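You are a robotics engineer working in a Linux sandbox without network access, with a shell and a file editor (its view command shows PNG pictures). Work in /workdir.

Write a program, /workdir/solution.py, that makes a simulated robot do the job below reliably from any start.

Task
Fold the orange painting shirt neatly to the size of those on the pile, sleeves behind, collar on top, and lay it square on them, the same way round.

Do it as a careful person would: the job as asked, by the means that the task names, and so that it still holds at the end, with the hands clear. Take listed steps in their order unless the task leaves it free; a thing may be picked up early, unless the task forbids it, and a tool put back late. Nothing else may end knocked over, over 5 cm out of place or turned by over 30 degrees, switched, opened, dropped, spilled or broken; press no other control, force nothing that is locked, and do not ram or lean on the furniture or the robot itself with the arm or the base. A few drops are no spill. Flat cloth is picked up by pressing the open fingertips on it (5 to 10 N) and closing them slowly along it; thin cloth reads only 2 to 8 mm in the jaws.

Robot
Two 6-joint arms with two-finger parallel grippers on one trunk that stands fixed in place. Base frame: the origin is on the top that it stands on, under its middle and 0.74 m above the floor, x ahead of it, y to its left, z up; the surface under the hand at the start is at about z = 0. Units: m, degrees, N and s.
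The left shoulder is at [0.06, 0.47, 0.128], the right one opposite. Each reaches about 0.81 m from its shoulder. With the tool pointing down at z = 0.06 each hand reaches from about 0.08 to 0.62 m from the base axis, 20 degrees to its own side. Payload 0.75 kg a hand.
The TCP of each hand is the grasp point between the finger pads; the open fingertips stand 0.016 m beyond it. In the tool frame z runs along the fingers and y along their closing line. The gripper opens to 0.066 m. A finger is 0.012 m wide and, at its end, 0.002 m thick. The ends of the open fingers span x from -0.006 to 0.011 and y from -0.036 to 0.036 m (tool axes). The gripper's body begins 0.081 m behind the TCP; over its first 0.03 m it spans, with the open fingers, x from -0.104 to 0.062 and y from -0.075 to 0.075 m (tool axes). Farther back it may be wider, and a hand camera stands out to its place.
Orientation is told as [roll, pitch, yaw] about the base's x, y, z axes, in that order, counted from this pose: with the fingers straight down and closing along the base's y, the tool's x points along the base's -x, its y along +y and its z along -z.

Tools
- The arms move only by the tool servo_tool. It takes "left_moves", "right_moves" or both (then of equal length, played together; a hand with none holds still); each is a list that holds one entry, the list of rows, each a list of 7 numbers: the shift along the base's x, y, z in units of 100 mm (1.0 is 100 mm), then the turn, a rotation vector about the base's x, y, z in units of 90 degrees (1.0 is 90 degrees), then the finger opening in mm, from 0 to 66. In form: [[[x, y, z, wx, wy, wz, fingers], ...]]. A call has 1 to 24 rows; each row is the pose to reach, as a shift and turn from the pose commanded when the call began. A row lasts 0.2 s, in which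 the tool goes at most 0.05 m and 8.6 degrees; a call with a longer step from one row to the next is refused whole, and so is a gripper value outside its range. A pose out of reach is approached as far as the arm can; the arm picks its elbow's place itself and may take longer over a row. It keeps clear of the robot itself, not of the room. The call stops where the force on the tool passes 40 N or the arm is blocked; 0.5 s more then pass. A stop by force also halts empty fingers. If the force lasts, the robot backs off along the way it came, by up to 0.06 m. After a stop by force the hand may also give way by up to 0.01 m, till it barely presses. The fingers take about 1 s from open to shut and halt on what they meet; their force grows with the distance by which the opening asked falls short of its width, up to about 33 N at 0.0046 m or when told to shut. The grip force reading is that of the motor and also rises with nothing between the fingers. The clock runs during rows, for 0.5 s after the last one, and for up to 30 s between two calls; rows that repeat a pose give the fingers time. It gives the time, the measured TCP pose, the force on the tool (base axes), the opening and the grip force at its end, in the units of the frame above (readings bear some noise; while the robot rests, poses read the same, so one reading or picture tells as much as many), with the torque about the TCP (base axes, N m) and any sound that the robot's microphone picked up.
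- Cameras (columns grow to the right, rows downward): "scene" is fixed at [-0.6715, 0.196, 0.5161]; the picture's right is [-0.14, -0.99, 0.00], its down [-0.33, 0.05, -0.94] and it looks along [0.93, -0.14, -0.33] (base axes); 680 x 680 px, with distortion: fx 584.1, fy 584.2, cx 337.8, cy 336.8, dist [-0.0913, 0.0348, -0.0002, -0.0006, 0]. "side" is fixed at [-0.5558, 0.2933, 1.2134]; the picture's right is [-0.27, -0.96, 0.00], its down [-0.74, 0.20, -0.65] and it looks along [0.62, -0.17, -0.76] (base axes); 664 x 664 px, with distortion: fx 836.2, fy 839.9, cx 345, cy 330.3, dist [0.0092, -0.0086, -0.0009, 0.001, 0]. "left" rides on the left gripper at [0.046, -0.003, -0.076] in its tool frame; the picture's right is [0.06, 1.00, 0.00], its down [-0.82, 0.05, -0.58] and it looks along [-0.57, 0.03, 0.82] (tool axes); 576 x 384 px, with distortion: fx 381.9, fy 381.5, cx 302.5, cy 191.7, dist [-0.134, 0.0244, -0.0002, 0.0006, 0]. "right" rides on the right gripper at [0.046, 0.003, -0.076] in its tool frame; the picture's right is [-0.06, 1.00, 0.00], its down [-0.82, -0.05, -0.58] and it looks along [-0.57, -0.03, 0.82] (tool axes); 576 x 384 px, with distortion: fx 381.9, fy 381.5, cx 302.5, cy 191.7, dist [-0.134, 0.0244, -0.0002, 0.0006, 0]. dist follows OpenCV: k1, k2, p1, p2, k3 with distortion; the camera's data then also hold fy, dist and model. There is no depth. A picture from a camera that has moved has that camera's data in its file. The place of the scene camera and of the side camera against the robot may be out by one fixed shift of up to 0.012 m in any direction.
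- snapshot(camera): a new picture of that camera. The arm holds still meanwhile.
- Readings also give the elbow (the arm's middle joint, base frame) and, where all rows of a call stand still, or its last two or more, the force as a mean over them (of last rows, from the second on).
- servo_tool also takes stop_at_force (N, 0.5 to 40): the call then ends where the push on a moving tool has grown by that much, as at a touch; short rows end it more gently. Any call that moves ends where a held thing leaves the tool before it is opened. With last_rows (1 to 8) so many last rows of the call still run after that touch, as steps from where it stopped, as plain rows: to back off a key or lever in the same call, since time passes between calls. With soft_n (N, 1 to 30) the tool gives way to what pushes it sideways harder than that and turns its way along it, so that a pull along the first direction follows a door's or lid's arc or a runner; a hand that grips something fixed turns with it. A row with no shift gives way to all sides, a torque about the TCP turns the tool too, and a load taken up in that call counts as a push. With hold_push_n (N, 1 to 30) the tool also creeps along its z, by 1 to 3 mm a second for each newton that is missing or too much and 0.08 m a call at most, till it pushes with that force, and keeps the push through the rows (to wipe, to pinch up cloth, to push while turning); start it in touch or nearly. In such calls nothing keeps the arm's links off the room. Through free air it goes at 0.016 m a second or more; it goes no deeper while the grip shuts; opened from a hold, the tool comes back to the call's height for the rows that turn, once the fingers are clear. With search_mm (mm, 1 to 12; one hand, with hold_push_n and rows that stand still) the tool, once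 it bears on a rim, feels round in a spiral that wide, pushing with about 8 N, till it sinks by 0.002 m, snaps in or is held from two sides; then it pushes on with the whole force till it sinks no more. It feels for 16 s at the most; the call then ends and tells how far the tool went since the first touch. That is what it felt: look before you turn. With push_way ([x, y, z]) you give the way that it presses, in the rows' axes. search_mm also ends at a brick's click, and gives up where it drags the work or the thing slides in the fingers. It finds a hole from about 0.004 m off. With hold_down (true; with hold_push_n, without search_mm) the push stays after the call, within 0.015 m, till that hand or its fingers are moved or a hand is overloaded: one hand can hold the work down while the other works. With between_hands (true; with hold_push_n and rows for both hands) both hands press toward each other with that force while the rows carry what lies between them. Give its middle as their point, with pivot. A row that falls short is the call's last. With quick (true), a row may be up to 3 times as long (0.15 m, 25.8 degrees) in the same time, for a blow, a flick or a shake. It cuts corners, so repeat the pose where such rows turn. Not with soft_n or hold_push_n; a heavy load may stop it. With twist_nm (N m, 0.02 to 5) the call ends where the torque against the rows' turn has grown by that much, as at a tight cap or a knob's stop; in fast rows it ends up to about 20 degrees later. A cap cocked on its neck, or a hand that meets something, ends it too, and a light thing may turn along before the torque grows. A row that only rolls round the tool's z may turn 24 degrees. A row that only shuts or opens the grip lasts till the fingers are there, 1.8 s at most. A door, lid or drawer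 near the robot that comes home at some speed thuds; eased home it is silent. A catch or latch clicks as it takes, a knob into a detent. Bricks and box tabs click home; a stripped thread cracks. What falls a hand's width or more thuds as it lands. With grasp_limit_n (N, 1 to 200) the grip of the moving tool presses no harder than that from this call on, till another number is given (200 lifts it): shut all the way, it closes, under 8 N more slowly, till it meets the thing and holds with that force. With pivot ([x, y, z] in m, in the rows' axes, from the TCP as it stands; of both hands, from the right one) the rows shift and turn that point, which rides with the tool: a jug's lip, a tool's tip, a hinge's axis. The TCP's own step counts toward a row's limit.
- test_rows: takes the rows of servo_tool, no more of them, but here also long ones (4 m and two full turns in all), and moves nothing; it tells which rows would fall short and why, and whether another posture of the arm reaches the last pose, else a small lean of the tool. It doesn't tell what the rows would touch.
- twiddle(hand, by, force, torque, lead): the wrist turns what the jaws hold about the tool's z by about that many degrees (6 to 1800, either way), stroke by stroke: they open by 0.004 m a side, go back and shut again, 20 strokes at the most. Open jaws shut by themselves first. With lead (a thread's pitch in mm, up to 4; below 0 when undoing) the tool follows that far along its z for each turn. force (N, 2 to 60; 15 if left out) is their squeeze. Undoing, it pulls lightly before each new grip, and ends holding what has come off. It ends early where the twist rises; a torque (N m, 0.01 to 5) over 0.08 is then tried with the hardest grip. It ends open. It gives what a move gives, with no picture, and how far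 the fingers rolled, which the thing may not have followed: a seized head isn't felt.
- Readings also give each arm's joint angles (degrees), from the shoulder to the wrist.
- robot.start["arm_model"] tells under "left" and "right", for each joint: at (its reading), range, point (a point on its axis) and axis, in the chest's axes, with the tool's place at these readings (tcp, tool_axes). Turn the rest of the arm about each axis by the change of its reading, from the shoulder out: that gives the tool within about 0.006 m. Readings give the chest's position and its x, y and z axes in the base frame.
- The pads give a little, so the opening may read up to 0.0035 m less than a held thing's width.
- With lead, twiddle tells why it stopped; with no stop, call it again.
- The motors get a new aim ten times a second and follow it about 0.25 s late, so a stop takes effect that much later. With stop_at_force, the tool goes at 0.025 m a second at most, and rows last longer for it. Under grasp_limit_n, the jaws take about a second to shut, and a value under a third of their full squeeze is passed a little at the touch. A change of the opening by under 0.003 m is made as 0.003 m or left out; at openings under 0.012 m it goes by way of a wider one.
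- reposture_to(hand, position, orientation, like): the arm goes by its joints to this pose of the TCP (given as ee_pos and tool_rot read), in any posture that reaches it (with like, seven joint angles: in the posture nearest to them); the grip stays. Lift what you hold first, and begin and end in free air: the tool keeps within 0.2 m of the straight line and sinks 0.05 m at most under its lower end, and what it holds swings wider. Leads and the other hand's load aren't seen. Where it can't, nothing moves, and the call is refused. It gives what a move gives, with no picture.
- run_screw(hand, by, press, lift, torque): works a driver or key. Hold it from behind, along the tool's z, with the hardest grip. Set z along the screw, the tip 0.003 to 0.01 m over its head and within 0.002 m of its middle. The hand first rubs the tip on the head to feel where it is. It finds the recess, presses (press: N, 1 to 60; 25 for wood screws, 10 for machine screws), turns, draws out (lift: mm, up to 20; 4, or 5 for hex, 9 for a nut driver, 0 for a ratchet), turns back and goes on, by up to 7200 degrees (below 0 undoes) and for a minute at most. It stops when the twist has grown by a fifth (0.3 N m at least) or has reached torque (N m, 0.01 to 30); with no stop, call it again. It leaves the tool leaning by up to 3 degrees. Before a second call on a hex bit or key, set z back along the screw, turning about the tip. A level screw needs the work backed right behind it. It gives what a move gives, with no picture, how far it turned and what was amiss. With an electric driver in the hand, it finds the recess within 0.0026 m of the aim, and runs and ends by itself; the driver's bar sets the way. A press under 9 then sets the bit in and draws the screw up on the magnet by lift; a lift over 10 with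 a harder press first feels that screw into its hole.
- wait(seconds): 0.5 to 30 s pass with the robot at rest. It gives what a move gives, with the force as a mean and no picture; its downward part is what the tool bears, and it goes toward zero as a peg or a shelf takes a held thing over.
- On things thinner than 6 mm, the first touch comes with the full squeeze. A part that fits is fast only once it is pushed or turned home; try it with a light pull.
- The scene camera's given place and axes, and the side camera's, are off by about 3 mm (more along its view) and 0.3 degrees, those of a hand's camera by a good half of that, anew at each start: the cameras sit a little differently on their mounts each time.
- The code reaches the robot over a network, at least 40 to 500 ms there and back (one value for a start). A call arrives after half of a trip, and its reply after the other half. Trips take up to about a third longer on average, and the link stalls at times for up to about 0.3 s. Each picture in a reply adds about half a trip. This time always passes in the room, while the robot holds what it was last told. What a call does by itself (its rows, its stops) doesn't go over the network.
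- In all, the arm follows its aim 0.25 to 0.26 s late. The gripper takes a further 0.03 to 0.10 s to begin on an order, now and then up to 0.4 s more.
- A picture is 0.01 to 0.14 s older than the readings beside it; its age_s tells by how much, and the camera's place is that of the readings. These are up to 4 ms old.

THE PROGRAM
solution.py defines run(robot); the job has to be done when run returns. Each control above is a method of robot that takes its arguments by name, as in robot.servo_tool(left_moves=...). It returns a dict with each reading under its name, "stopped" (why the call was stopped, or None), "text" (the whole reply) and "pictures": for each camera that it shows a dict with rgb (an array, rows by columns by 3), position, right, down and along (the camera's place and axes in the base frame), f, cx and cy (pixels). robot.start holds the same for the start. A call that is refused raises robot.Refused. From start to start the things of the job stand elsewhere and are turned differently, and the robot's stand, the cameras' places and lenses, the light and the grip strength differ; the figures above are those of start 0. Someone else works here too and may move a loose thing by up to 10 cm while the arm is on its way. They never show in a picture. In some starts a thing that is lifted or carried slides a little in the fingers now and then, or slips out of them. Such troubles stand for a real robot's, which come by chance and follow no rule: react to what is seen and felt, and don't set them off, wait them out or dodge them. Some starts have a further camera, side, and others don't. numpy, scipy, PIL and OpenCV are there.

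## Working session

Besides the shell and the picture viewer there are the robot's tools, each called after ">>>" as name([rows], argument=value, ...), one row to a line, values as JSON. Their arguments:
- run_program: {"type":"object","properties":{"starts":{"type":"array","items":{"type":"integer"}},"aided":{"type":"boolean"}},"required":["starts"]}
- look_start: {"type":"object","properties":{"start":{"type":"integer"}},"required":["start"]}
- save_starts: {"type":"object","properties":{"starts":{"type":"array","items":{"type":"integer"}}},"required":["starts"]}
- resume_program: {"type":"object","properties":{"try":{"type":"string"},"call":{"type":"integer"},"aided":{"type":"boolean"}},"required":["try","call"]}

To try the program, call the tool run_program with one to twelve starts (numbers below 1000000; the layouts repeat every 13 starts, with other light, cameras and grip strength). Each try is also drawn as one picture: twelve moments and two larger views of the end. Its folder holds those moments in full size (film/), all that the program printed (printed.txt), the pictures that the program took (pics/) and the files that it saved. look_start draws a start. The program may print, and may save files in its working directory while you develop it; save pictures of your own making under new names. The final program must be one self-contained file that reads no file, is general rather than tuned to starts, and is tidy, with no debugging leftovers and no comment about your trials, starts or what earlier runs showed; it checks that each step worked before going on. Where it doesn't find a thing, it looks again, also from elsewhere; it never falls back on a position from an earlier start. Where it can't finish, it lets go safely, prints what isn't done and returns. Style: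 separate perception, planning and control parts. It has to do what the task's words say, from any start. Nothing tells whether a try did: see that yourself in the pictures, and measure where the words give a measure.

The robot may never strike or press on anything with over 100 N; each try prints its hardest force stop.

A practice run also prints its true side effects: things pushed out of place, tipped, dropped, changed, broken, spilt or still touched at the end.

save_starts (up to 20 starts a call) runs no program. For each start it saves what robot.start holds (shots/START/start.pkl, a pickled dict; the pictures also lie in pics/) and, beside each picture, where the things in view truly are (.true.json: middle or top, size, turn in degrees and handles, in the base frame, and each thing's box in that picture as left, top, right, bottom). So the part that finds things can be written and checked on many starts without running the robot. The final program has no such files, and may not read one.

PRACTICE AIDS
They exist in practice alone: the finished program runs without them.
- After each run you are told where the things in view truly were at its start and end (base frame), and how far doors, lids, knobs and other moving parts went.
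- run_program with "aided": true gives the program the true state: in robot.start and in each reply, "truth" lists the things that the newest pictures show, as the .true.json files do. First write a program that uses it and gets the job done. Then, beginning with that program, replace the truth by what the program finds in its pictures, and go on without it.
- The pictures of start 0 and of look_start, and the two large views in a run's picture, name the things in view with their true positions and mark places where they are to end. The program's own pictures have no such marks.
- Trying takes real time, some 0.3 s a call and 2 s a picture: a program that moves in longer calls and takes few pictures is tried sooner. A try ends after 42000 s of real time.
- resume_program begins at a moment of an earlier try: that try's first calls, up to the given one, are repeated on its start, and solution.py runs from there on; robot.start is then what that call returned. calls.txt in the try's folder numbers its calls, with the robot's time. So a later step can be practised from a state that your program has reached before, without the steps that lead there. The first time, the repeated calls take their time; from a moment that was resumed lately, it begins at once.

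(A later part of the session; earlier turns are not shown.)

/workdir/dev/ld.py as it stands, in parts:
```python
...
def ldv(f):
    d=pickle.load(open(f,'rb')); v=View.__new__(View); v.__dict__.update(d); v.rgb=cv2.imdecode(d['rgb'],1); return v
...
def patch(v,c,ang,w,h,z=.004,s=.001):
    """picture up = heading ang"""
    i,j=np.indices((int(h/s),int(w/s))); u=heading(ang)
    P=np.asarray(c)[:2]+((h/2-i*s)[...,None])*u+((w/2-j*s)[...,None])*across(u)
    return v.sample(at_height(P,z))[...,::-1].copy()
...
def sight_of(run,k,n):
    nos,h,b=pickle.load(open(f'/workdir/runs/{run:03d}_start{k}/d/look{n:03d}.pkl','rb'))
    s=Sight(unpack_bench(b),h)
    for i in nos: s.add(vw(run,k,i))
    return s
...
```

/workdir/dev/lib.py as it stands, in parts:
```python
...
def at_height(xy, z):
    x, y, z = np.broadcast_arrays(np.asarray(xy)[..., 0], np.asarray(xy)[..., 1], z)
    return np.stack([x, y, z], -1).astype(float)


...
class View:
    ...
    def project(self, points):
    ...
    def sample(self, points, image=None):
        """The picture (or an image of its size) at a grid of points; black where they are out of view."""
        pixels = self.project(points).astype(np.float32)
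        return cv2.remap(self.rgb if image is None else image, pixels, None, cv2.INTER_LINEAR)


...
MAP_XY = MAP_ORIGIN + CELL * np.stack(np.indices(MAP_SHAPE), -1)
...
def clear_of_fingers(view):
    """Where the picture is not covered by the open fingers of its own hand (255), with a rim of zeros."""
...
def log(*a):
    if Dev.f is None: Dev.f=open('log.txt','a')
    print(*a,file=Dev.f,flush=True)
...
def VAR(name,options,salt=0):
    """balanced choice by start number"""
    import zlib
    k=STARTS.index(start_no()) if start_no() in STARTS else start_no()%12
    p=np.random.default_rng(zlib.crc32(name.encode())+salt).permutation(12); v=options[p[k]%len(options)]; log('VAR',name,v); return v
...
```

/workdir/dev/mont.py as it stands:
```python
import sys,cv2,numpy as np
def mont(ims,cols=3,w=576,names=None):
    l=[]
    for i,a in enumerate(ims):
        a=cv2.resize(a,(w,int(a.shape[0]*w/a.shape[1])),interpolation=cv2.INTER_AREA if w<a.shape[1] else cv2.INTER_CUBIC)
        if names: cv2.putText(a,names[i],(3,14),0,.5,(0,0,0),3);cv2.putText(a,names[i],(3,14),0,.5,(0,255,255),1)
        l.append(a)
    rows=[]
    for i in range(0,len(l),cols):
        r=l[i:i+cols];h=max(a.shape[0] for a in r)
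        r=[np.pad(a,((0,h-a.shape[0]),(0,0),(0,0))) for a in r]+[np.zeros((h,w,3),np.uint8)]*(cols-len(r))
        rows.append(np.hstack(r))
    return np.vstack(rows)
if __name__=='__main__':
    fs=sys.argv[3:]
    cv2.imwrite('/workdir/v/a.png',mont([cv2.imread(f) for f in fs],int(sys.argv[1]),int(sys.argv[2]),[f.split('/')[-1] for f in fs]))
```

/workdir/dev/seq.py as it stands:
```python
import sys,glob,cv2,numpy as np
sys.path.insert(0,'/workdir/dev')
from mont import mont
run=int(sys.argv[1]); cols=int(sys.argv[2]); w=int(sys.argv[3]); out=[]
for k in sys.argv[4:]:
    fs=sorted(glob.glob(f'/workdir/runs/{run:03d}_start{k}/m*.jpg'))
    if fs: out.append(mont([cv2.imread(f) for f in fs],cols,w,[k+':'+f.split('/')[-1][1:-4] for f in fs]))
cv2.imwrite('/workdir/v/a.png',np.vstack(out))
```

>>> run_program(starts=[13,14,15,16,18,19,20,21,22,23,24,25], aided=true)

```text
start 13: the program ran to its end; ended at 452 s after 196 calls; force stops 0; side effects: none; picture: runs/009_start13/film.png
truly, at the start (base frame, m): orange painting shirt middle [0.197, 0.194, 0.028], its own corners (two of the hem, then the upper outer ends) [[0.133, 0.184, 0.002], [0.195, 0.116, 0.002], [0.234, 0.104, 0.001], [0.123, 0.25, 0.001]], the middle of its top edge [0.297, 0.217, 0.002], 20% lying open; folded orange shirt middle [0.241, -0.158, 0.031], turned -83.0 degrees; folded orange shirt middle [0.253, -0.148, 0.01], turned -86.0 degrees
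truly, at the end (base frame, m): orange painting shirt middle [0.211, 0.156, 0.006], its own corners (two of the hem, then the upper outer ends) [[0.14, -0.043, 0.016], [0.371, -0.006, 0.003], [0.423, 0.205, 0.007], [-0.026, 0.253, 0.007]], the middle of its top edge [0.217, 0.33, 0.002], 85% lying open; folded orange shirt middle [0.241, -0.158, 0.031], turned -83.0 degrees; folded orange shirt middle [0.253, -0.148, 0.01], turned -86.0 degrees

start 14: the program ran to its end; ended at 454 s after 222 calls; force stops 0; side effects: none; picture: runs/009_start14/film.png
truly, at the start (base frame, m): orange painting shirt middle [0.127, 0.1, 0.028], its own corners (two of the hem, then the upper outer ends) [[0.069, 0.13, 0.002], [0.08, 0.039, 0.002], [0.105, 0.006, 0.001], [0.1, 0.189, 0.001]], the middle of its top edge [0.221, 0.06, 0.002], 21% lying open; folded orange shirt middle [0.136, -0.265, 0.031], turned -100.0 degrees; folded orange shirt middle [0.145, -0.267, 0.01], turned -103.0 degrees; green paint pot middle [0.223, -0.79, 0.024], turned 90.0 degrees; blue paint pot middle [0.149, -0.79, 0.024], turned 90.0 degrees
truly, at the end (base frame, m): orange painting shirt middle [0.237, 0.104, 0.007], its own corners (two of the hem, then the upper outer ends) [[0.265, -0.126, 0.015], [0.192, -0.102, 0.026], [0.294, 0.212, 0.02], [0.211, 0.209, 0.016]], the middle of its top edge [0.242, 0.301, 0.002], 54% lying open

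start 15: the program ran to its end; ended at 470 s after 190 calls; force stops 0; side effects: none; picture: runs/009_start15/film.png
truly, at the start (base frame, m): orange painting shirt middle [0.191, -0.222, 0.028], its own corners (two of the hem, then the upper outer ends) [[0.256, -0.231, 0.002], [0.216, -0.148, 0.002], [0.182, -0.126, 0.001], [0.246, -0.297, 0.001]], the middle of its top edge [0.089, -0.215, 0.002], 21% lying open; orange paint pot middle [0.349, 0.74, 0.024], turned -90.0 degrees; folded orange shirt middle [0.21, 0.249, 0.031], turned 77.0 degrees; black paint pot middle [0.275, 0.74, 0.024], turned -90.0 degrees; folded orange shirt middle [0.2, 0.25, 0.01], turned 74.0 degrees; blue paint pot middle [0.201, 0.74, 0.024], turned -90.0 degrees; teal paint pot middle [0.312, 0.81, 0.024], turned -90.0 degrees; yellow paint pot middle [0.238, 0.81, 0.024], turned -90.0 degrees; green paint pot middle [0.127, 0.74, 0.024], turned -90.0 degrees; red paint pot middle [0.164, 0.81, 0.024], turned -90.0 degrees
truly, at the end (base frame, m): orange painting shirt middle [0.201, -0.135, 0.004], its own corners (two of the hem, then the upper outer ends) [[0.083, 0.095, 0.016], [0.368, 0.056, 0.002], [0.443, -0.251, 0.003], [-0.049, -0.226, 0.009]], the middle of its top edge [0.189, -0.328, 0.002], 95% lying open; folded orange shirt middle [0.21, 0.249, 0.031], turned 77.0 degrees; folded orange shirt middle [0.2, 0.25, 0.01], turned 74.0 degrees

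start 16: the program ran to its end; ended at 309 s after 154 calls; force stops 0; side effects: none; picture: runs/009_start16/film.png
truly, at the start (base frame, m): orange painting shirt middle [0.189, 0.07, 0.028], its own corners (two of the hem, then the upper outer ends) [[0.124, 0.071, 0.002], [0.173, -0.006, 0.002], [0.21, -0.025, 0.001], [0.126, 0.138, 0.001]], the middle of its top edge [0.291, 0.074, 0.002], 20% lying open; folded orange shirt middle [0.29, -0.299, 0.031], turned -64.0 degrees; folded orange shirt middle [0.297, -0.294, 0.01], turned -66.0 degrees; green paint pot middle [0.273, -0.84, 0.024], turned 90.0 degrees
truly, at the end (base frame, m): orange painting shirt middle [0.201, 0.014, 0.015], its own corners (two of the hem, then the upper outer ends) [[0.238, -0.123, 0.016], [0.16, -0.093, 0.017], [0.232, 0.06, 0.01], [0.173, 0.033, 0.01]], the middle of its top edge [0.2, -0.064, 0.008], 30% lying open; folded orange shirt middle [0.29, -0.299, 0.031], turned -64.0 degrees; folded orange shirt middle [0.297, -0.294, 0.01], turned -66.0 degrees

start 18: the program ran to its end; ended at 432 s after 188 calls; force stops 0; side effects: none; picture: runs/009_start18/film.png
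truly, at the start (base frame, m): orange painting shirt middle [0.203, -0.112, 0.028], its own corners (two of the hem, then the upper outer ends) [[0.266, -0.129, 0.002], [0.237, -0.042, 0.002], [0.206, -0.015, 0.001], [0.248, -0.194, 0.001]], the middle of its top edge [0.103, -0.092, 0.002], 20% lying open; folded orange shirt middle [0.15, 0.251, 0.031], turned 124.0 degrees; orange paint pot middle [0.299, 0.79, 0.024], turned -90.0 degrees; folded orange shirt middle [0.146, 0.245, 0.01], turned 122.0 degrees; black paint pot middle [0.225, 0.79, 0.024], turned -90.0 degrees; blue paint pot middle [0.151, 0.79, 0.024], turned -90.0 degrees; teal paint pot middle [0.262, 0.86, 0.024], turned -90.0 degrees
truly, at the end (base frame, m): orange painting shirt middle [0.141, -0.143, 0.013], its own corners (two of the hem, then the upper outer ends) [[0.05, 0.129, 0.004], [0.288, -0.051, 0.011], [0.111, -0.373, 0.019], [0.175, -0.184, 0.005]], the middle of its top edge [0.169, -0.288, 0.022], 40% lying open

start 19: the program ran to its end; ended at 276 s after 138 calls; force stops 0; side effects: none; picture: runs/009_start19/film.png
truly, at the start (base frame, m): orange painting shirt middle [0.215, -0.261, 0.028], its own corners (two of the hem, then the upper outer ends) [[0.28, -0.268, 0.002], [0.238, -0.187, 0.002], [0.204, -0.165, 0.001], [0.272, -0.335, 0.001]], the middle of its top edge [0.113, -0.256, 0.002], 20% lying open; folded orange shirt middle [0.219, 0.263, 0.031], turned 93.0 degrees; orange paint pot middle [0.349, 0.74, 0.024], turned -90.0 degrees; folded orange shirt middle [0.208, 0.257, 0.01], turned 90.0 degrees; black paint pot middle [0.275, 0.74, 0.024], turned -90.0 degrees; blue paint pot middle [0.201, 0.74, 0.024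], turned -90.0 degrees; purple paint pot middle [0.386, 0.81, 0.024], turned -90.0 degrees; teal paint pot middle [0.312, 0.81, 0.024], turned -90.0 degrees; yellow paint pot middle [0.238, 0.81, 0.024], turned -90.0 degrees; green paint pot middle [0.127, 0.74, 0.024], turned -90.0 degrees; red paint pot middle [0.164, 0.81, 0.024], turned -90.0 degrees
truly, at the end (base frame, m): orange painting shirt middle [0.208, -0.138, 0.007], its own corners (two of the hem, then the upper outer ends) [[0.15, 0.083, 0.016], [0.256, 0.075, 0.017], [0.196, -0.244, 0.019], [0.24, -0.245, 0.026]], the middle of its top edge [0.207, -0.328, 0.002], 53% lying open; folded orange shirt middle [0.219, 0.263, 0.031], turned 93.0 degrees; folded orange shirt middle [0.208, 0.257, 0.01], turned 90.0 degrees

start 20: the program ran to its end; ended at 285 s after 143 calls; force stops 0; side effects: none; picture: runs/009_start20/film.png
truly, at the start (base frame, m): orange painting shirt middle [0.145, 0.095, 0.028], its own corners (two of the hem, then the upper outer ends) [[0.087, 0.125, 0.002], [0.098, 0.034, 0.002], [0.122, 0.001, 0.001], [0.118, 0.184, 0.001]], the middle of its top edge [0.239, 0.055, 0.002], 21% lying open; folded orange shirt middle [0.192, -0.236, 0.031], turned -80.0 degrees; folded orange shirt middle [0.203, -0.224, 0.01], turned -83.0 degrees; green paint pot middle [0.223, -0.79, 0.024], turned 90.0 degrees; blue paint pot middle [0.149, -0.79, 0.024], turned 90.0 degrees
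truly, at the end (base frame, m): orange painting shirt middle [0.203, 0.011, 0.018], its own corners (two of the hem, then the upper outer ends) [[0.264, -0.104, 0.013], [0.097, -0.073, 0.02], [0.219, 0.018, 0.008], [0.196, -0.005, 0.02]], the middle of its top edge [0.209, -0.071, 0.031], 29% lying open

start 21: the program ran to its end; ended at 301 s after 126 calls; force stops 0; side effects: none; picture: runs/009_start21/film.png
truly, at the start (base frame, m): orange painting shirt middle [0.234, 0.05, 0.028], its own corners (two of the hem, then the upper outer ends) [[0.173, 0.074, 0.002], [0.193, -0.016, 0.002], [0.22, -0.046, 0.001], [0.198, 0.136, 0.001]], the middle of its top edge [0.331, 0.02, 0.002], 21% lying open; folded orange shirt middle [0.283, -0.279, 0.031], turned -80.0 degrees; folded orange shirt middle [0.294, -0.267, 0.01], turned -82.0 degrees; green paint pot middle [0.273, -0.84, 0.024], turned 90.0 degrees
truly, at the end (base frame, m): orange painting shirt middle [0.229, -0.041, 0.018], its own corners (two of the hem, then the upper outer ends) [[0.315, -0.124, 0.002], [0.176, -0.098, 0.006], [0.257, -0.133, 0.017], [0.194, -0.08, 0.01]], the middle of its top edge [0.251, -0.076, 0.055], 26% lying open

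start 22: the program ran to its end; ended at 437 s after 184 calls; force stops 0; side effects: none; picture: runs/009_start22/film.png
truly, at the start (base frame, m): orange painting shirt middle [0.199, 0.123, 0.028], its own corners (two of the hem, then the upper outer ends) [[0.135, 0.138, 0.002], [0.168, 0.052, 0.002], [0.199, 0.026, 0.001], [0.151, 0.203, 0.001]], the middle of its top edge [0.3, 0.106, 0.002], 21% lying open; folded orange shirt middle [0.279, -0.297, 0.031], turned -108.0 degrees; folded orange shirt middle [0.288, -0.296, 0.01], turned -110.0 degrees
truly, at the end (base frame, m): orange painting shirt middle [0.23, -0.04, 0.017], its own corners (two of the hem, then the upper outer ends) [[0.26, -0.139, 0.011], [0.194, -0.141, 0.021], [0.284, -0.026, 0.01], [0.195, -0.056, 0.015]], the middle of its top edge [0.226, -0.125, 0.03], 26% lying open

start 23: the program ran to its end; ended at 455 s after 214 calls; force stops 0; side effects: none; picture: runs/009_start23/film.png
truly, at the start (base frame, m): orange painting shirt middle [0.189, 0.184, 0.028], its own corners (two of the hem, then the upper outer ends) [[0.124, 0.181, 0.002], [0.179, 0.107, 0.002], [0.216, 0.091, 0.001], [0.121, 0.248, 0.001]], the middle of its top edge [0.291, 0.196, 0.002], 20% lying open; folded orange shirt middle [0.213, -0.253, 0.031], turned -62.0 degrees; folded orange shirt middle [0.22, -0.248, 0.01], turned -65.0 degrees; green paint pot middle [0.273, -0.74, 0.024], turned 90.0 degrees; pink paint pot middle [0.31, -0.81, 0.024], turned 90.0 degrees; red paint pot middle [0.236, -0.81, 0.024], turned 90.0 degrees; black paint pot middle [0.125, -0.74, 0.024], turned 90.0 degrees; yellow paint pot middle [0.162, -0.81, 0.024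], turned 90.0 degrees
truly, at the end (base frame, m): orange painting shirt middle [0.197, -0.272, 0.058], its own corners (two of the hem, then the upper outer ends) [[0.258, -0.185, 0.047], [0.285, -0.245, 0.052], [0.194, -0.246, 0.047], [0.219, -0.281, 0.056]], the middle of its top edge [0.232, -0.243, 0.067], 24% lying open; folded orange shirt middle [0.221, -0.249, 0.031], turned -62.0 degrees

start 24: the program ran to its end; ended at 470 s after 183 calls; force stops 0; side effects: none; picture: runs/009_start24/film.png
truly, at the start (base frame, m): orange painting shirt middle [0.194, -0.232, 0.028], its own corners (two of the hem, then the upper outer ends) [[0.259, -0.242, 0.002], [0.22, -0.159, 0.002], [0.186, -0.136, 0.001], [0.248, -0.308, 0.001]], the middle of its top edge [0.093, -0.224, 0.002], 20% lying open; orange paint pot middle [0.349, 0.74, 0.024], turned -90.0 degrees; folded orange shirt middle [0.154, 0.21, 0.031], turned 77.0 degrees; folded orange shirt middle [0.145, 0.211, 0.01], turned 74.0 degrees
truly, at the end (base frame, m): orange painting shirt middle [0.191, -0.148, 0.005], its own corners (two of the hem, then the upper outer ends) [[0.092, 0.075, 0.021], [0.256, 0.073, 0.015], [0.217, -0.258, 0.021], [-0.029, -0.253, 0.009]], the middle of its top edge [0.217, -0.347, 0.002], 77% lying open; folded orange shirt middle [0.154, 0.21, 0.031], turned 77.0 degrees; folded orange shirt middle [0.145, 0.211, 0.01], turned 74.0 degrees

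start 25: the program ran to its end; ended at 419 s after 206 calls; force stops 0; side effects: none; picture: runs/009_start25/film.png
truly, at the start (base frame, m): orange painting shirt middle [0.223, -0.184, 0.028], its own corners (two of the hem, then the upper outer ends) [[0.285, -0.204, 0.002], [0.26, -0.115, 0.002], [0.23, -0.087, 0.001], [0.264, -0.267, 0.001]], the middle of its top edge [0.124, -0.159, 0.002], 20% lying open; orange paint pot middle [0.299, 0.79, 0.024], turned -90.0 degrees; black paint pot middle [0.225, 0.79, 0.024], turned -90.0 degrees; folded orange shirt middle [0.099, 0.221, 0.031], turned 119.0 degrees; purple paint pot middle [0.336, 0.86, 0.024], turned -90.0 degrees; folded orange shirt middle [0.093, 0.216, 0.01], turned 116.0 degrees; blue paint pot middle [0.151, 0.79, 0.024], turned -90.0 degrees; teal paint pot middle [0.262, 0.86, 0.024], turned -90.0 degrees
truly, at the end (base frame, m): orange painting shirt middle [0.304, -0.002, 0.008], its own corners (two of the hem, then the upper outer ends) [[0.194, -0.162, 0.002], [0.415, -0.252, -0.006], [0.205, -0.027, 0.001], [0.211, 0.183, 0.028]], the middle of its top edge [0.342, 0.185, 0.001], 57% lying open
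```

```bash
cd /workdir && cat > dev/sum.sh <<'E'
#!/bin/bash
for d in /workdir/runs/$(printf %03d $1)_start*; do echo ${d##*start}: $(grep -h "^VAR\|^MOVE\|noplan\|LETGO\|TRANSFER\|held False" $d/log.txt | awk '{print $1=="MOVE"? substr($2,1,4) : ($1=="noplan"? "!" substr($2,1,4) : ($1=="VAR"? $2"="$3$4 : ($1=="held"? "MISS" : "["substr($0,index($0,":")+1,70)"]")))}' | tr '\n' ' ' | cut -c1-${2:-420}); done
E
chmod +x dev/sum.sh; dev/sum.sh 9; dev/py dev/seq.py 9 8 240 13 14 15 16 18 19
```

```text
13: iron=0 rise=0.6 half=x38 tr=('foldx','fold') draw draw stre draw draw stre draw stre spre spre spre spre
14: iron=0.03 rise=1 half=a36 tr=('fold2','side') draw draw stre draw stre spre draw draw stre spre spre side side
15: iron=0.03 rise=1 half=a36 tr=('collar2','fold') draw draw stre [ a move was cut short (it fell short)] draw draw stre draw stre spre spre spre spre
16: iron=0.03 rise=0.6 half=a36 tr=('fold','foldx') draw draw stre spre spre spre side side half
18: iron=0 rise=1 half=x40 tr=('fold','side') draw draw stre spre spre spre spre spre [ the cloth slipped out of the fingers] draw draw stre
19: iron=0.03 rise=0.6 half=a60 tr=('side','fold') draw draw stre spre spre side side half MISS
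20: iron=0 rise=1 half=x40 tr=('fold2','side') draw draw stre spre spre side side half
21: iron=0.03 rise=1 half=x38 tr=('fold','foldx') draw draw stre spre side side half
22: iron=0 rise=0.6 half=x40 tr=('side','fold') draw draw stre draw draw stre draw stre spre side side half
23: iron=0 rise=1 half=a60 tr=('collar2','fold') draw draw stre draw draw stre spre spre side side half [TRANSFER collar2] tran [TRANSFER fold]
24: iron=0 rise=0.6 half=x38 tr=('fold','side') draw draw stre [ a move was cut short (it fell short)] draw draw stre draw stre spre [ a move was cut short (it fell short)] spre spre side
25: iron=0.03 rise=0.6 half=a60 tr=('foldx','fold') draw draw stre draw draw [ a move was cut short (it fell short)] draw draw stre [ a move was cut short (it fell short)] draw draw stre draw draw stre
```

View /workdir/v/a.png

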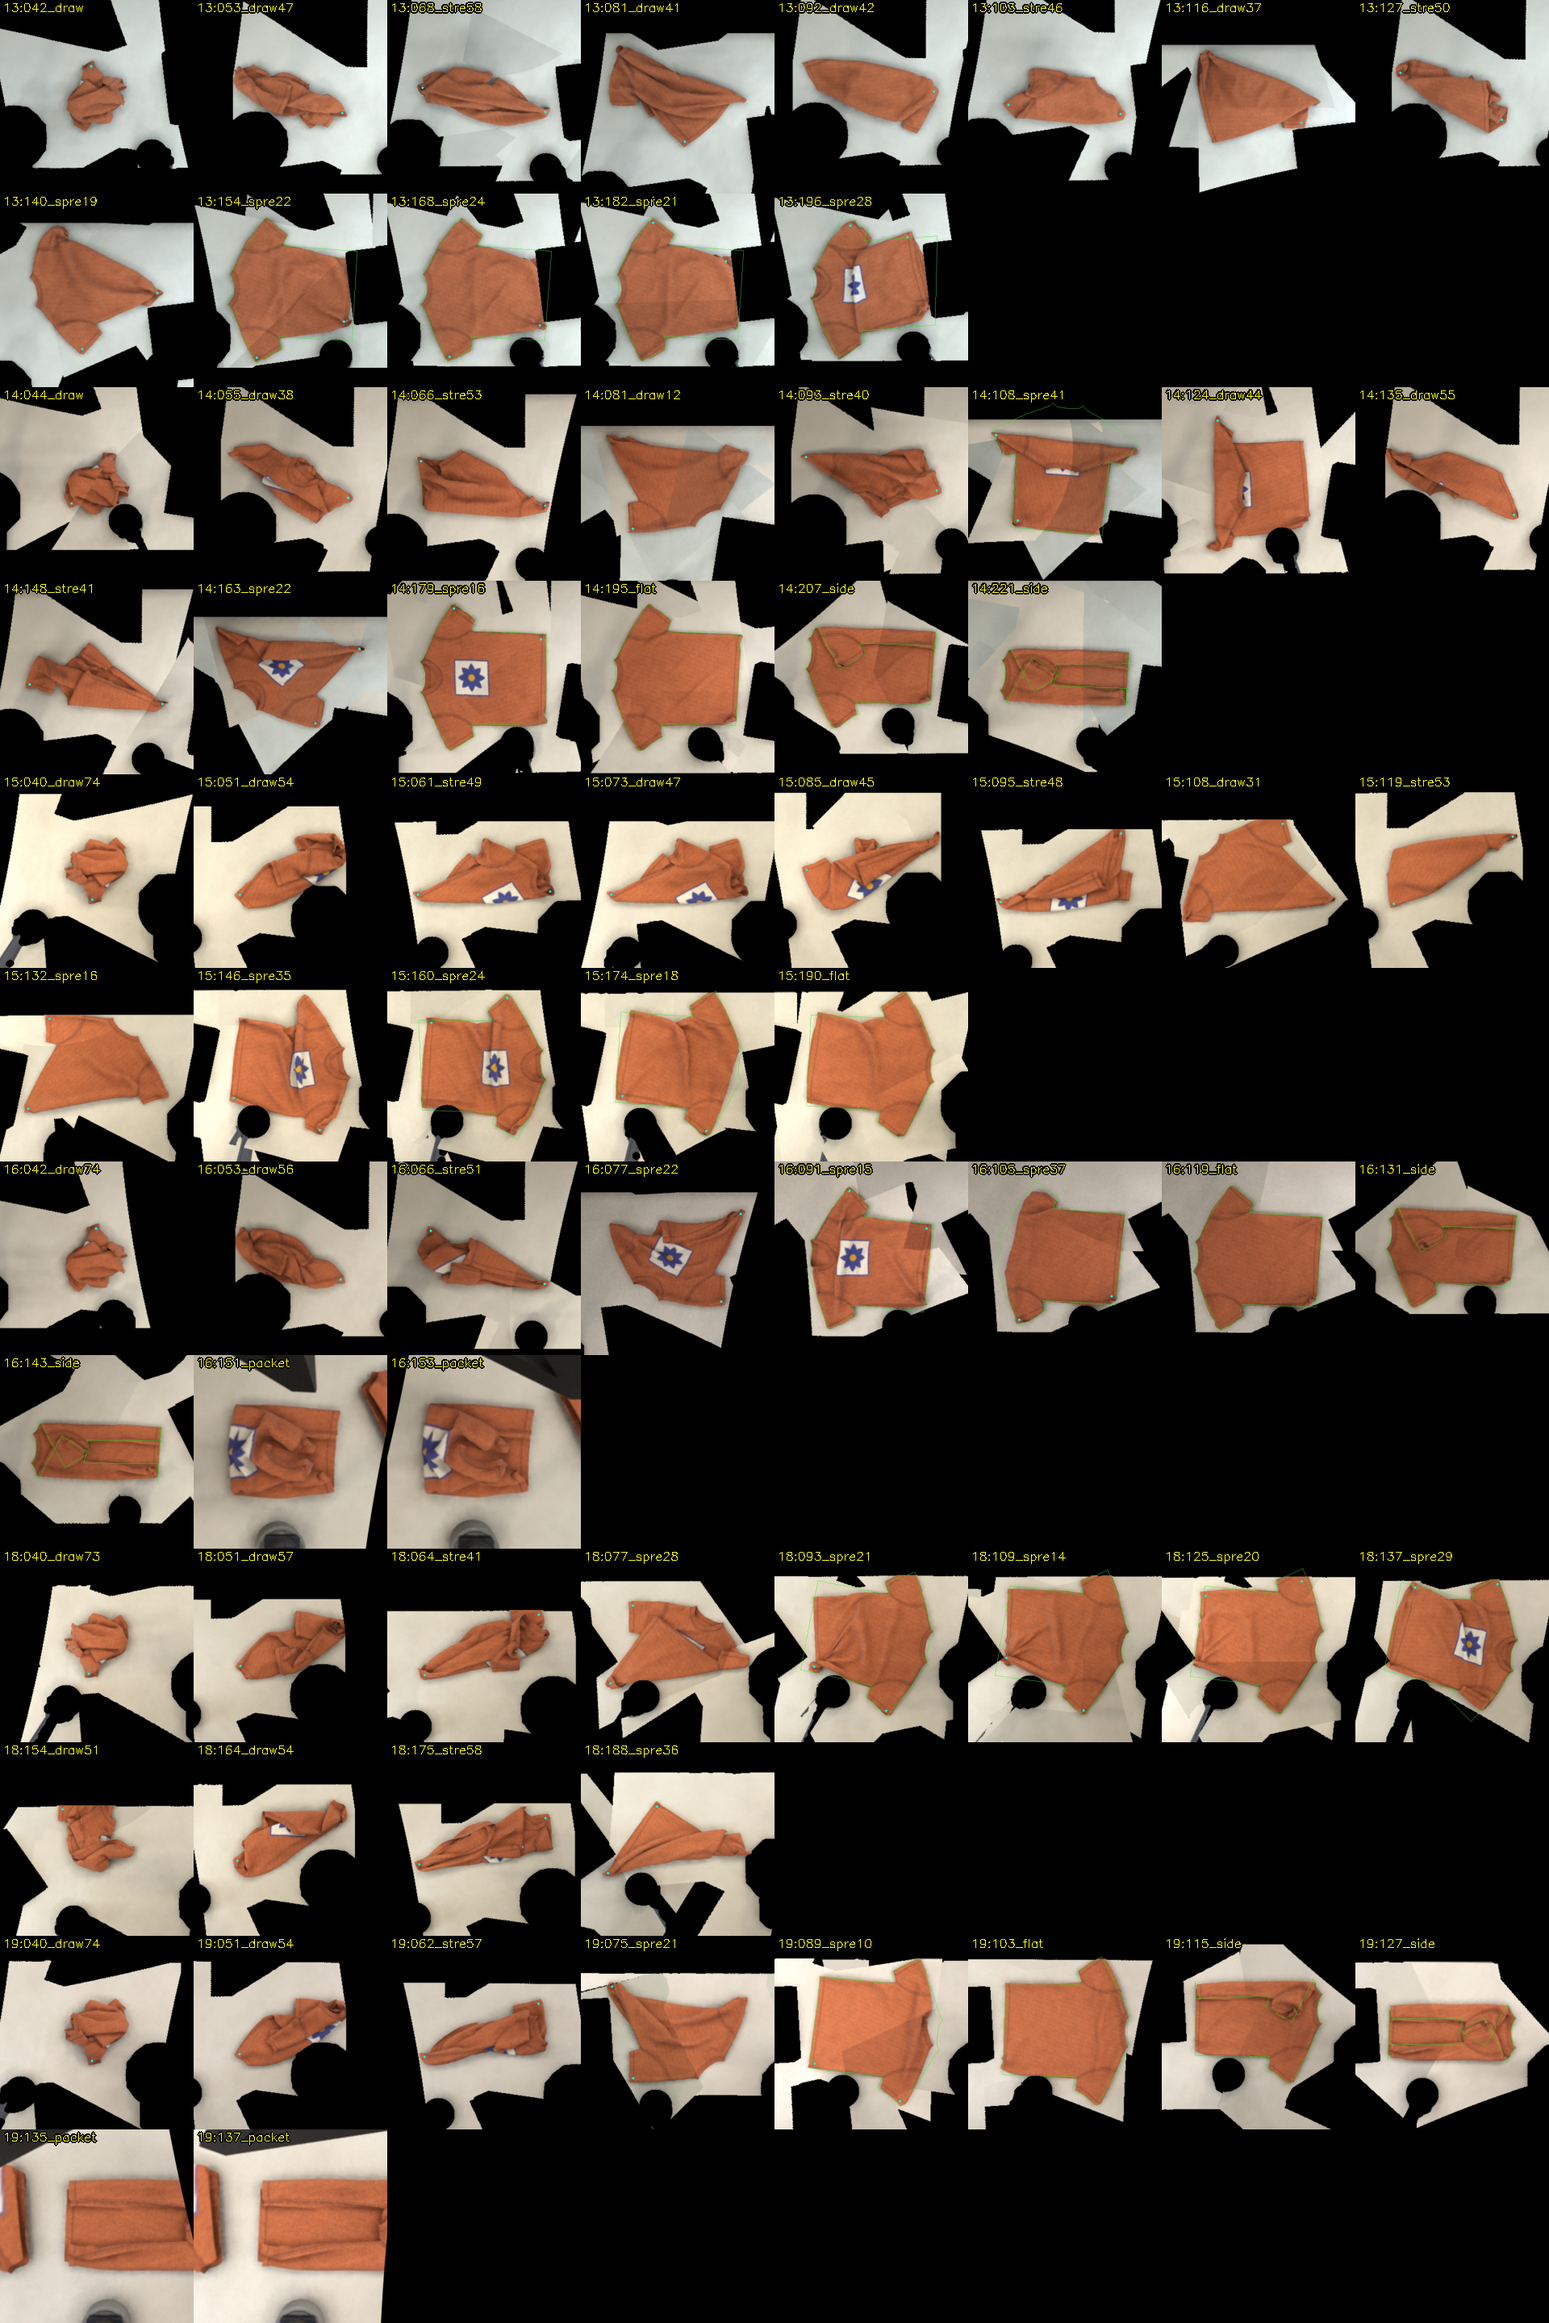

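```bash
cd /workdir && dev/py dev/seq.py 9 8 240 20 21 22 23 24 25
```

```text
(no output)
```

View /workdir/v/a.png

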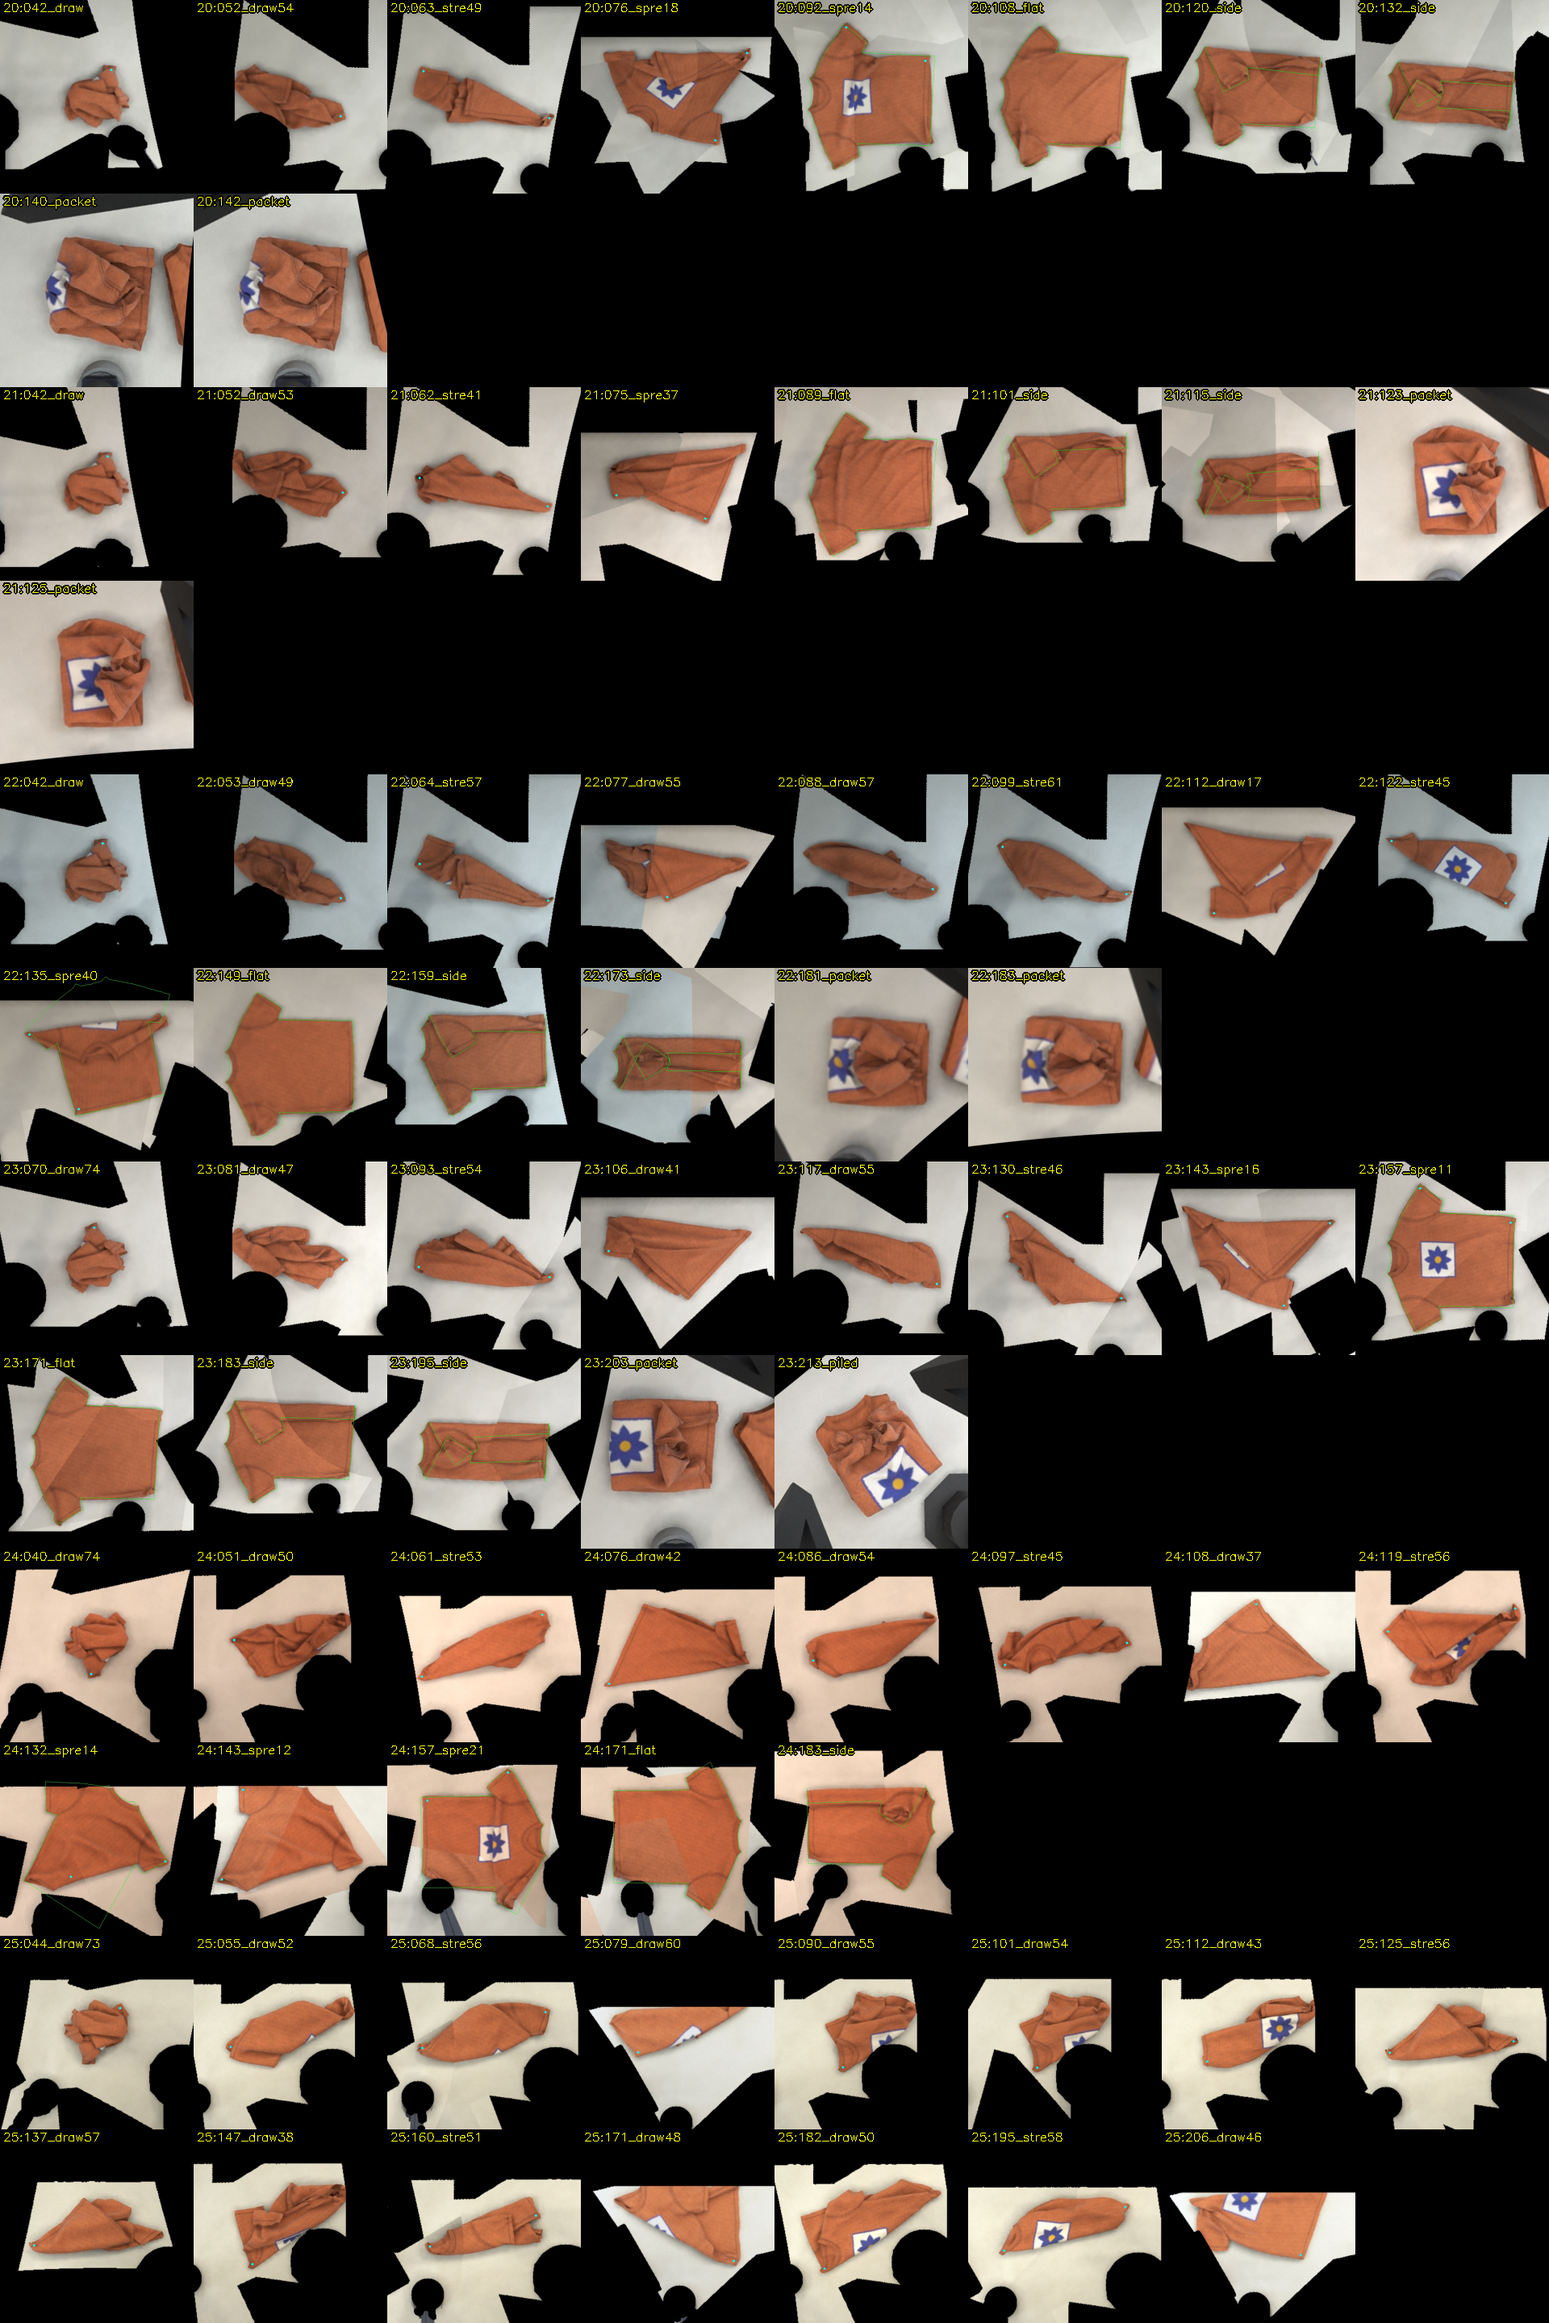

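```bash
cd /workdir && cat > /tmp/h.py <<'E'
from ld import *
ims=[];names=[]
for k,n,m in ((16,143,151),(20,132,140),(22,173,181),(23,195,203)):
    s=sight_of(9,k,n); c=MAP_XY[s.cloth].mean(0)
    v=max(s.views,key=lambda v:(v.sample(at_height(MAP_XY,0),clear_of_fingers(v))[s.cloth]>0).mean())
    ims.append(patch(v,c,0,.5,.3,.008)); names.append(str(k))
    ims.append(cv2.imread(f'/workdir/runs/009_start{k}/m{m}_packet.jpg')[100:400]); names.append('')
    f=sorted(glob.glob(f'/workdir/runs/009_start{k}/d/v*side.pkl'))
    if f:
        v=ldv(f[1]); p=v.project(at_height(c-[0,.1],0)).astype(int); ims.append(v.rgb[p[1]-60:p[1]+60,p[0]-100:p[0]+100,::-1].copy())
    else: ims.append(ims[-1]*0)
    names.append('')
cv2.imwrite('/workdir/v/a.png',mont(ims,3,500,names))
E
dev/py /tmp/h.py; for k in 16 19 20 21 22 23; do grep -A7 "MOVE half" runs/009_start$k/log.txt | grep "MOVE\|PINCH" | cut -c1-200; done; grep -h "halfwidths" runs/009_start*/log.txt | grep "), " | sed 's/array//g'; grep -h -B2 "LETGO.*fell short" runs/009_start*/log.txt | grep "^#" | cut -c1-330
```

```text
MOVE half 0.03 18 from [[0.211, 0.289, 0.0]] to [[0.202, -0.081, 0.03]] (7,)
#148 t=300.1 PINCH l [0.2112 0.2884 0.001 ] aim [0.2114 0.2892 0.004 ] F [-0.8, -2.1, 9.3] w 5.4 3.8 
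MOVE half 0.03 17 from [[0.21, -0.274, 0.0]] to [[0.212, 0.038, 0.03]] (7,)
#132 t=270.0 PINCH r [ 0.2105 -0.2736  0.0057] aim [ 0.2098 -0.2741  0.004 ] F [0.4, 0.5, 10.3] w 0.0 21.1 
MOVE half 0.01 20 from [[0.231, 0.313, 0.0]] to [[0.202, -0.08, 0.03]] (7,)
#137 t=275.1 PINCH l [0.2314 0.3109 0.0017] aim [0.2305 0.3131 0.004 ] F [-1.8, 1.9, 13.2] w 2.3 33.3 
MOVE half 0.01 20 from [[0.212, 0.264, 0.0]] to [[0.231, -0.084, 0.03]] (7,)
#120 t=287.6 PINCH l [0.2096 0.2626 0.0033] aim [0.2118 0.2636 0.004 ] F [-0.9, -1.0, 7.1] w 4.4 24.1 
MOVE half 0.03 18 from [[0.228, 0.272, 0.0]] to [[0.224, -0.131, 0.03]] (7,)
#178 t=424.8 PINCH l [0.2253 0.2709 0.0016] aim [0.2276 0.2717 0.004 ] F [-0.2, -0.1, 7.4] w 2.2 33.3 
MOVE half 0.02 18 from [[0.224, 0.292, 0.0]] to [[0.22, -0.021, 0.03]] (7,)
#200 t=417.3 PINCH l [0.2226 0.2906 0.0052] aim [0.2235 0.2922 0.004 ] F [-0.2, -1.9, 8.9] w 4.4 6.2 
halfwidths [([0.103, 0.093]), ([0.082, 0.087])]
halfwidths [([0.096, 0.088]), ([0.086, 0.097])]
halfwidths [([0.095, 0.098]), ([0.092, 0.094])]
halfwidths [([0.095, 0.095]), ([0.09, 0.1 ])]
halfwidths [([0.092, 0.088]), ([0.103, 0.102])]
halfwidths [([0.093, 0.098]), ([0.079, 0.08 ])]
halfwidths [([0.111, 0.091]), ([0.078, 0.098])]
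#65 t=137.3 r=1109 r n=2 tip [ 0.208 -0.402  0.04 ] err [0. 0. 0.] q [ 31 -26 150  -5  58 -58] F [-0.5, -0.8, 1.8] w 34.1 0.0  ["right hand out of reach, approached as far as the arm can: row 2 (row 2: the arm would meet the robot's body; short by 0.035 m and 0.0 degrees)"]
#65 t=137.3 r=1109 l n=2 tip [0.197 0.049 0.005] err [0. 0. 0.] q [ 71  23  99   2  53 -19] F [0.2, -1.7, 1.4] w 34.1 0.0  ["right hand out of reach, approached as far as the arm can: row 2 (row 2: the arm would meet the robot's body; short by 0.035 m and 0.0 degrees)"]
#68 t=155.0 r=1364 r n=19 tip [ 0.2   -0.419  0.013] err [0. 0. 0.] q [ 38 -17 152 -14  57 -40] F [0.4, 1.0, 2.7] w 4.5 5.5  ["right hand out of reach, approached as far as the arm can: row 15 (row 15: the arm would meet the robot's body; short by 0.011 m and 2.0 degrees)"]
#68 t=155.0 r=1364 l n=19 tip [0.128 0.058 0.013] err [0. 0. 0.] q [ 81  18 106   0  51  -2] F [-0.5, -1.8, 1.6] w 2.1 33.1  ["right hand out of reach, approached as far as the arm can: row 15 (row 15: the arm would meet the robot's body; short by 0.011 m and 2.0 degrees)"]
#133 t=334.5 r=3502 l n=11q tip [ 0.135 -0.073  0.078] err [0. 0. 0.] q [82 38 59  0 78  1] F [-0.6, 5.1, -0.5] w 32.1 0.1  ["right hand out of reach, approached as far as the arm can: row 10 (row 10: the arm would meet the robot's body; short by 0.009 m and 3.0 degrees)"]
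#133 t=334.5 r=3502 r n=11q tip [ 0.193 -0.389  0.081] err [0. 0. 0.] q [ 48 -28 144 -12  73 -44] F [1.3, 1.3, 0.4] w 32.1 0.1  ["right hand out of reach, approached as far as the arm can: row 10 (row 10: the arm would meet the robot's body; short by 0.009 m and 3.0 degrees)"]
#93 t=172.1 r=1872 r n=2 tip [ 0.092 -0.295  0.008] err [-0.7 -2.8  1.4] q [ 79 -19 152   0  46 121] F [-0.4, -0.1, 1.4] w 35.8 0.1  
#94 t=174.1 PINCH r [ 0.0919 -0.2961  0.001 ] aim [ 0.0919 -0.2961  0.001 ] F [-0.2, -1.4, 11.8] w 35.5 0.1 
#129 t=247.7 r=3015 r n=2 tip [ 0.213 -0.435  0.01 ] err [0. 0. 0.] q [ 41 -12 151 -23  59 -38] F [0.4, 0.2, 1.2] w 33.6 0.2  ["right hand out of reach, approached as far as the arm can: row 2 (row 2: the arm would meet the robot's body; short by 0.006 m and 0.0 degrees)"]
#129 t=247.7 r=3015 l n=2 tip [ 0.17  -0.011  0.004] err [0. 0. 0.] q [77 35 79  0 66 -8] F [0.5, -0.2, 1.3] w 33.9 0.0  ["right hand out of reach, approached as far as the arm can: row 2 (row 2: the arm would meet the robot's body; short by 0.006 m and 0.0 degrees)"]
```

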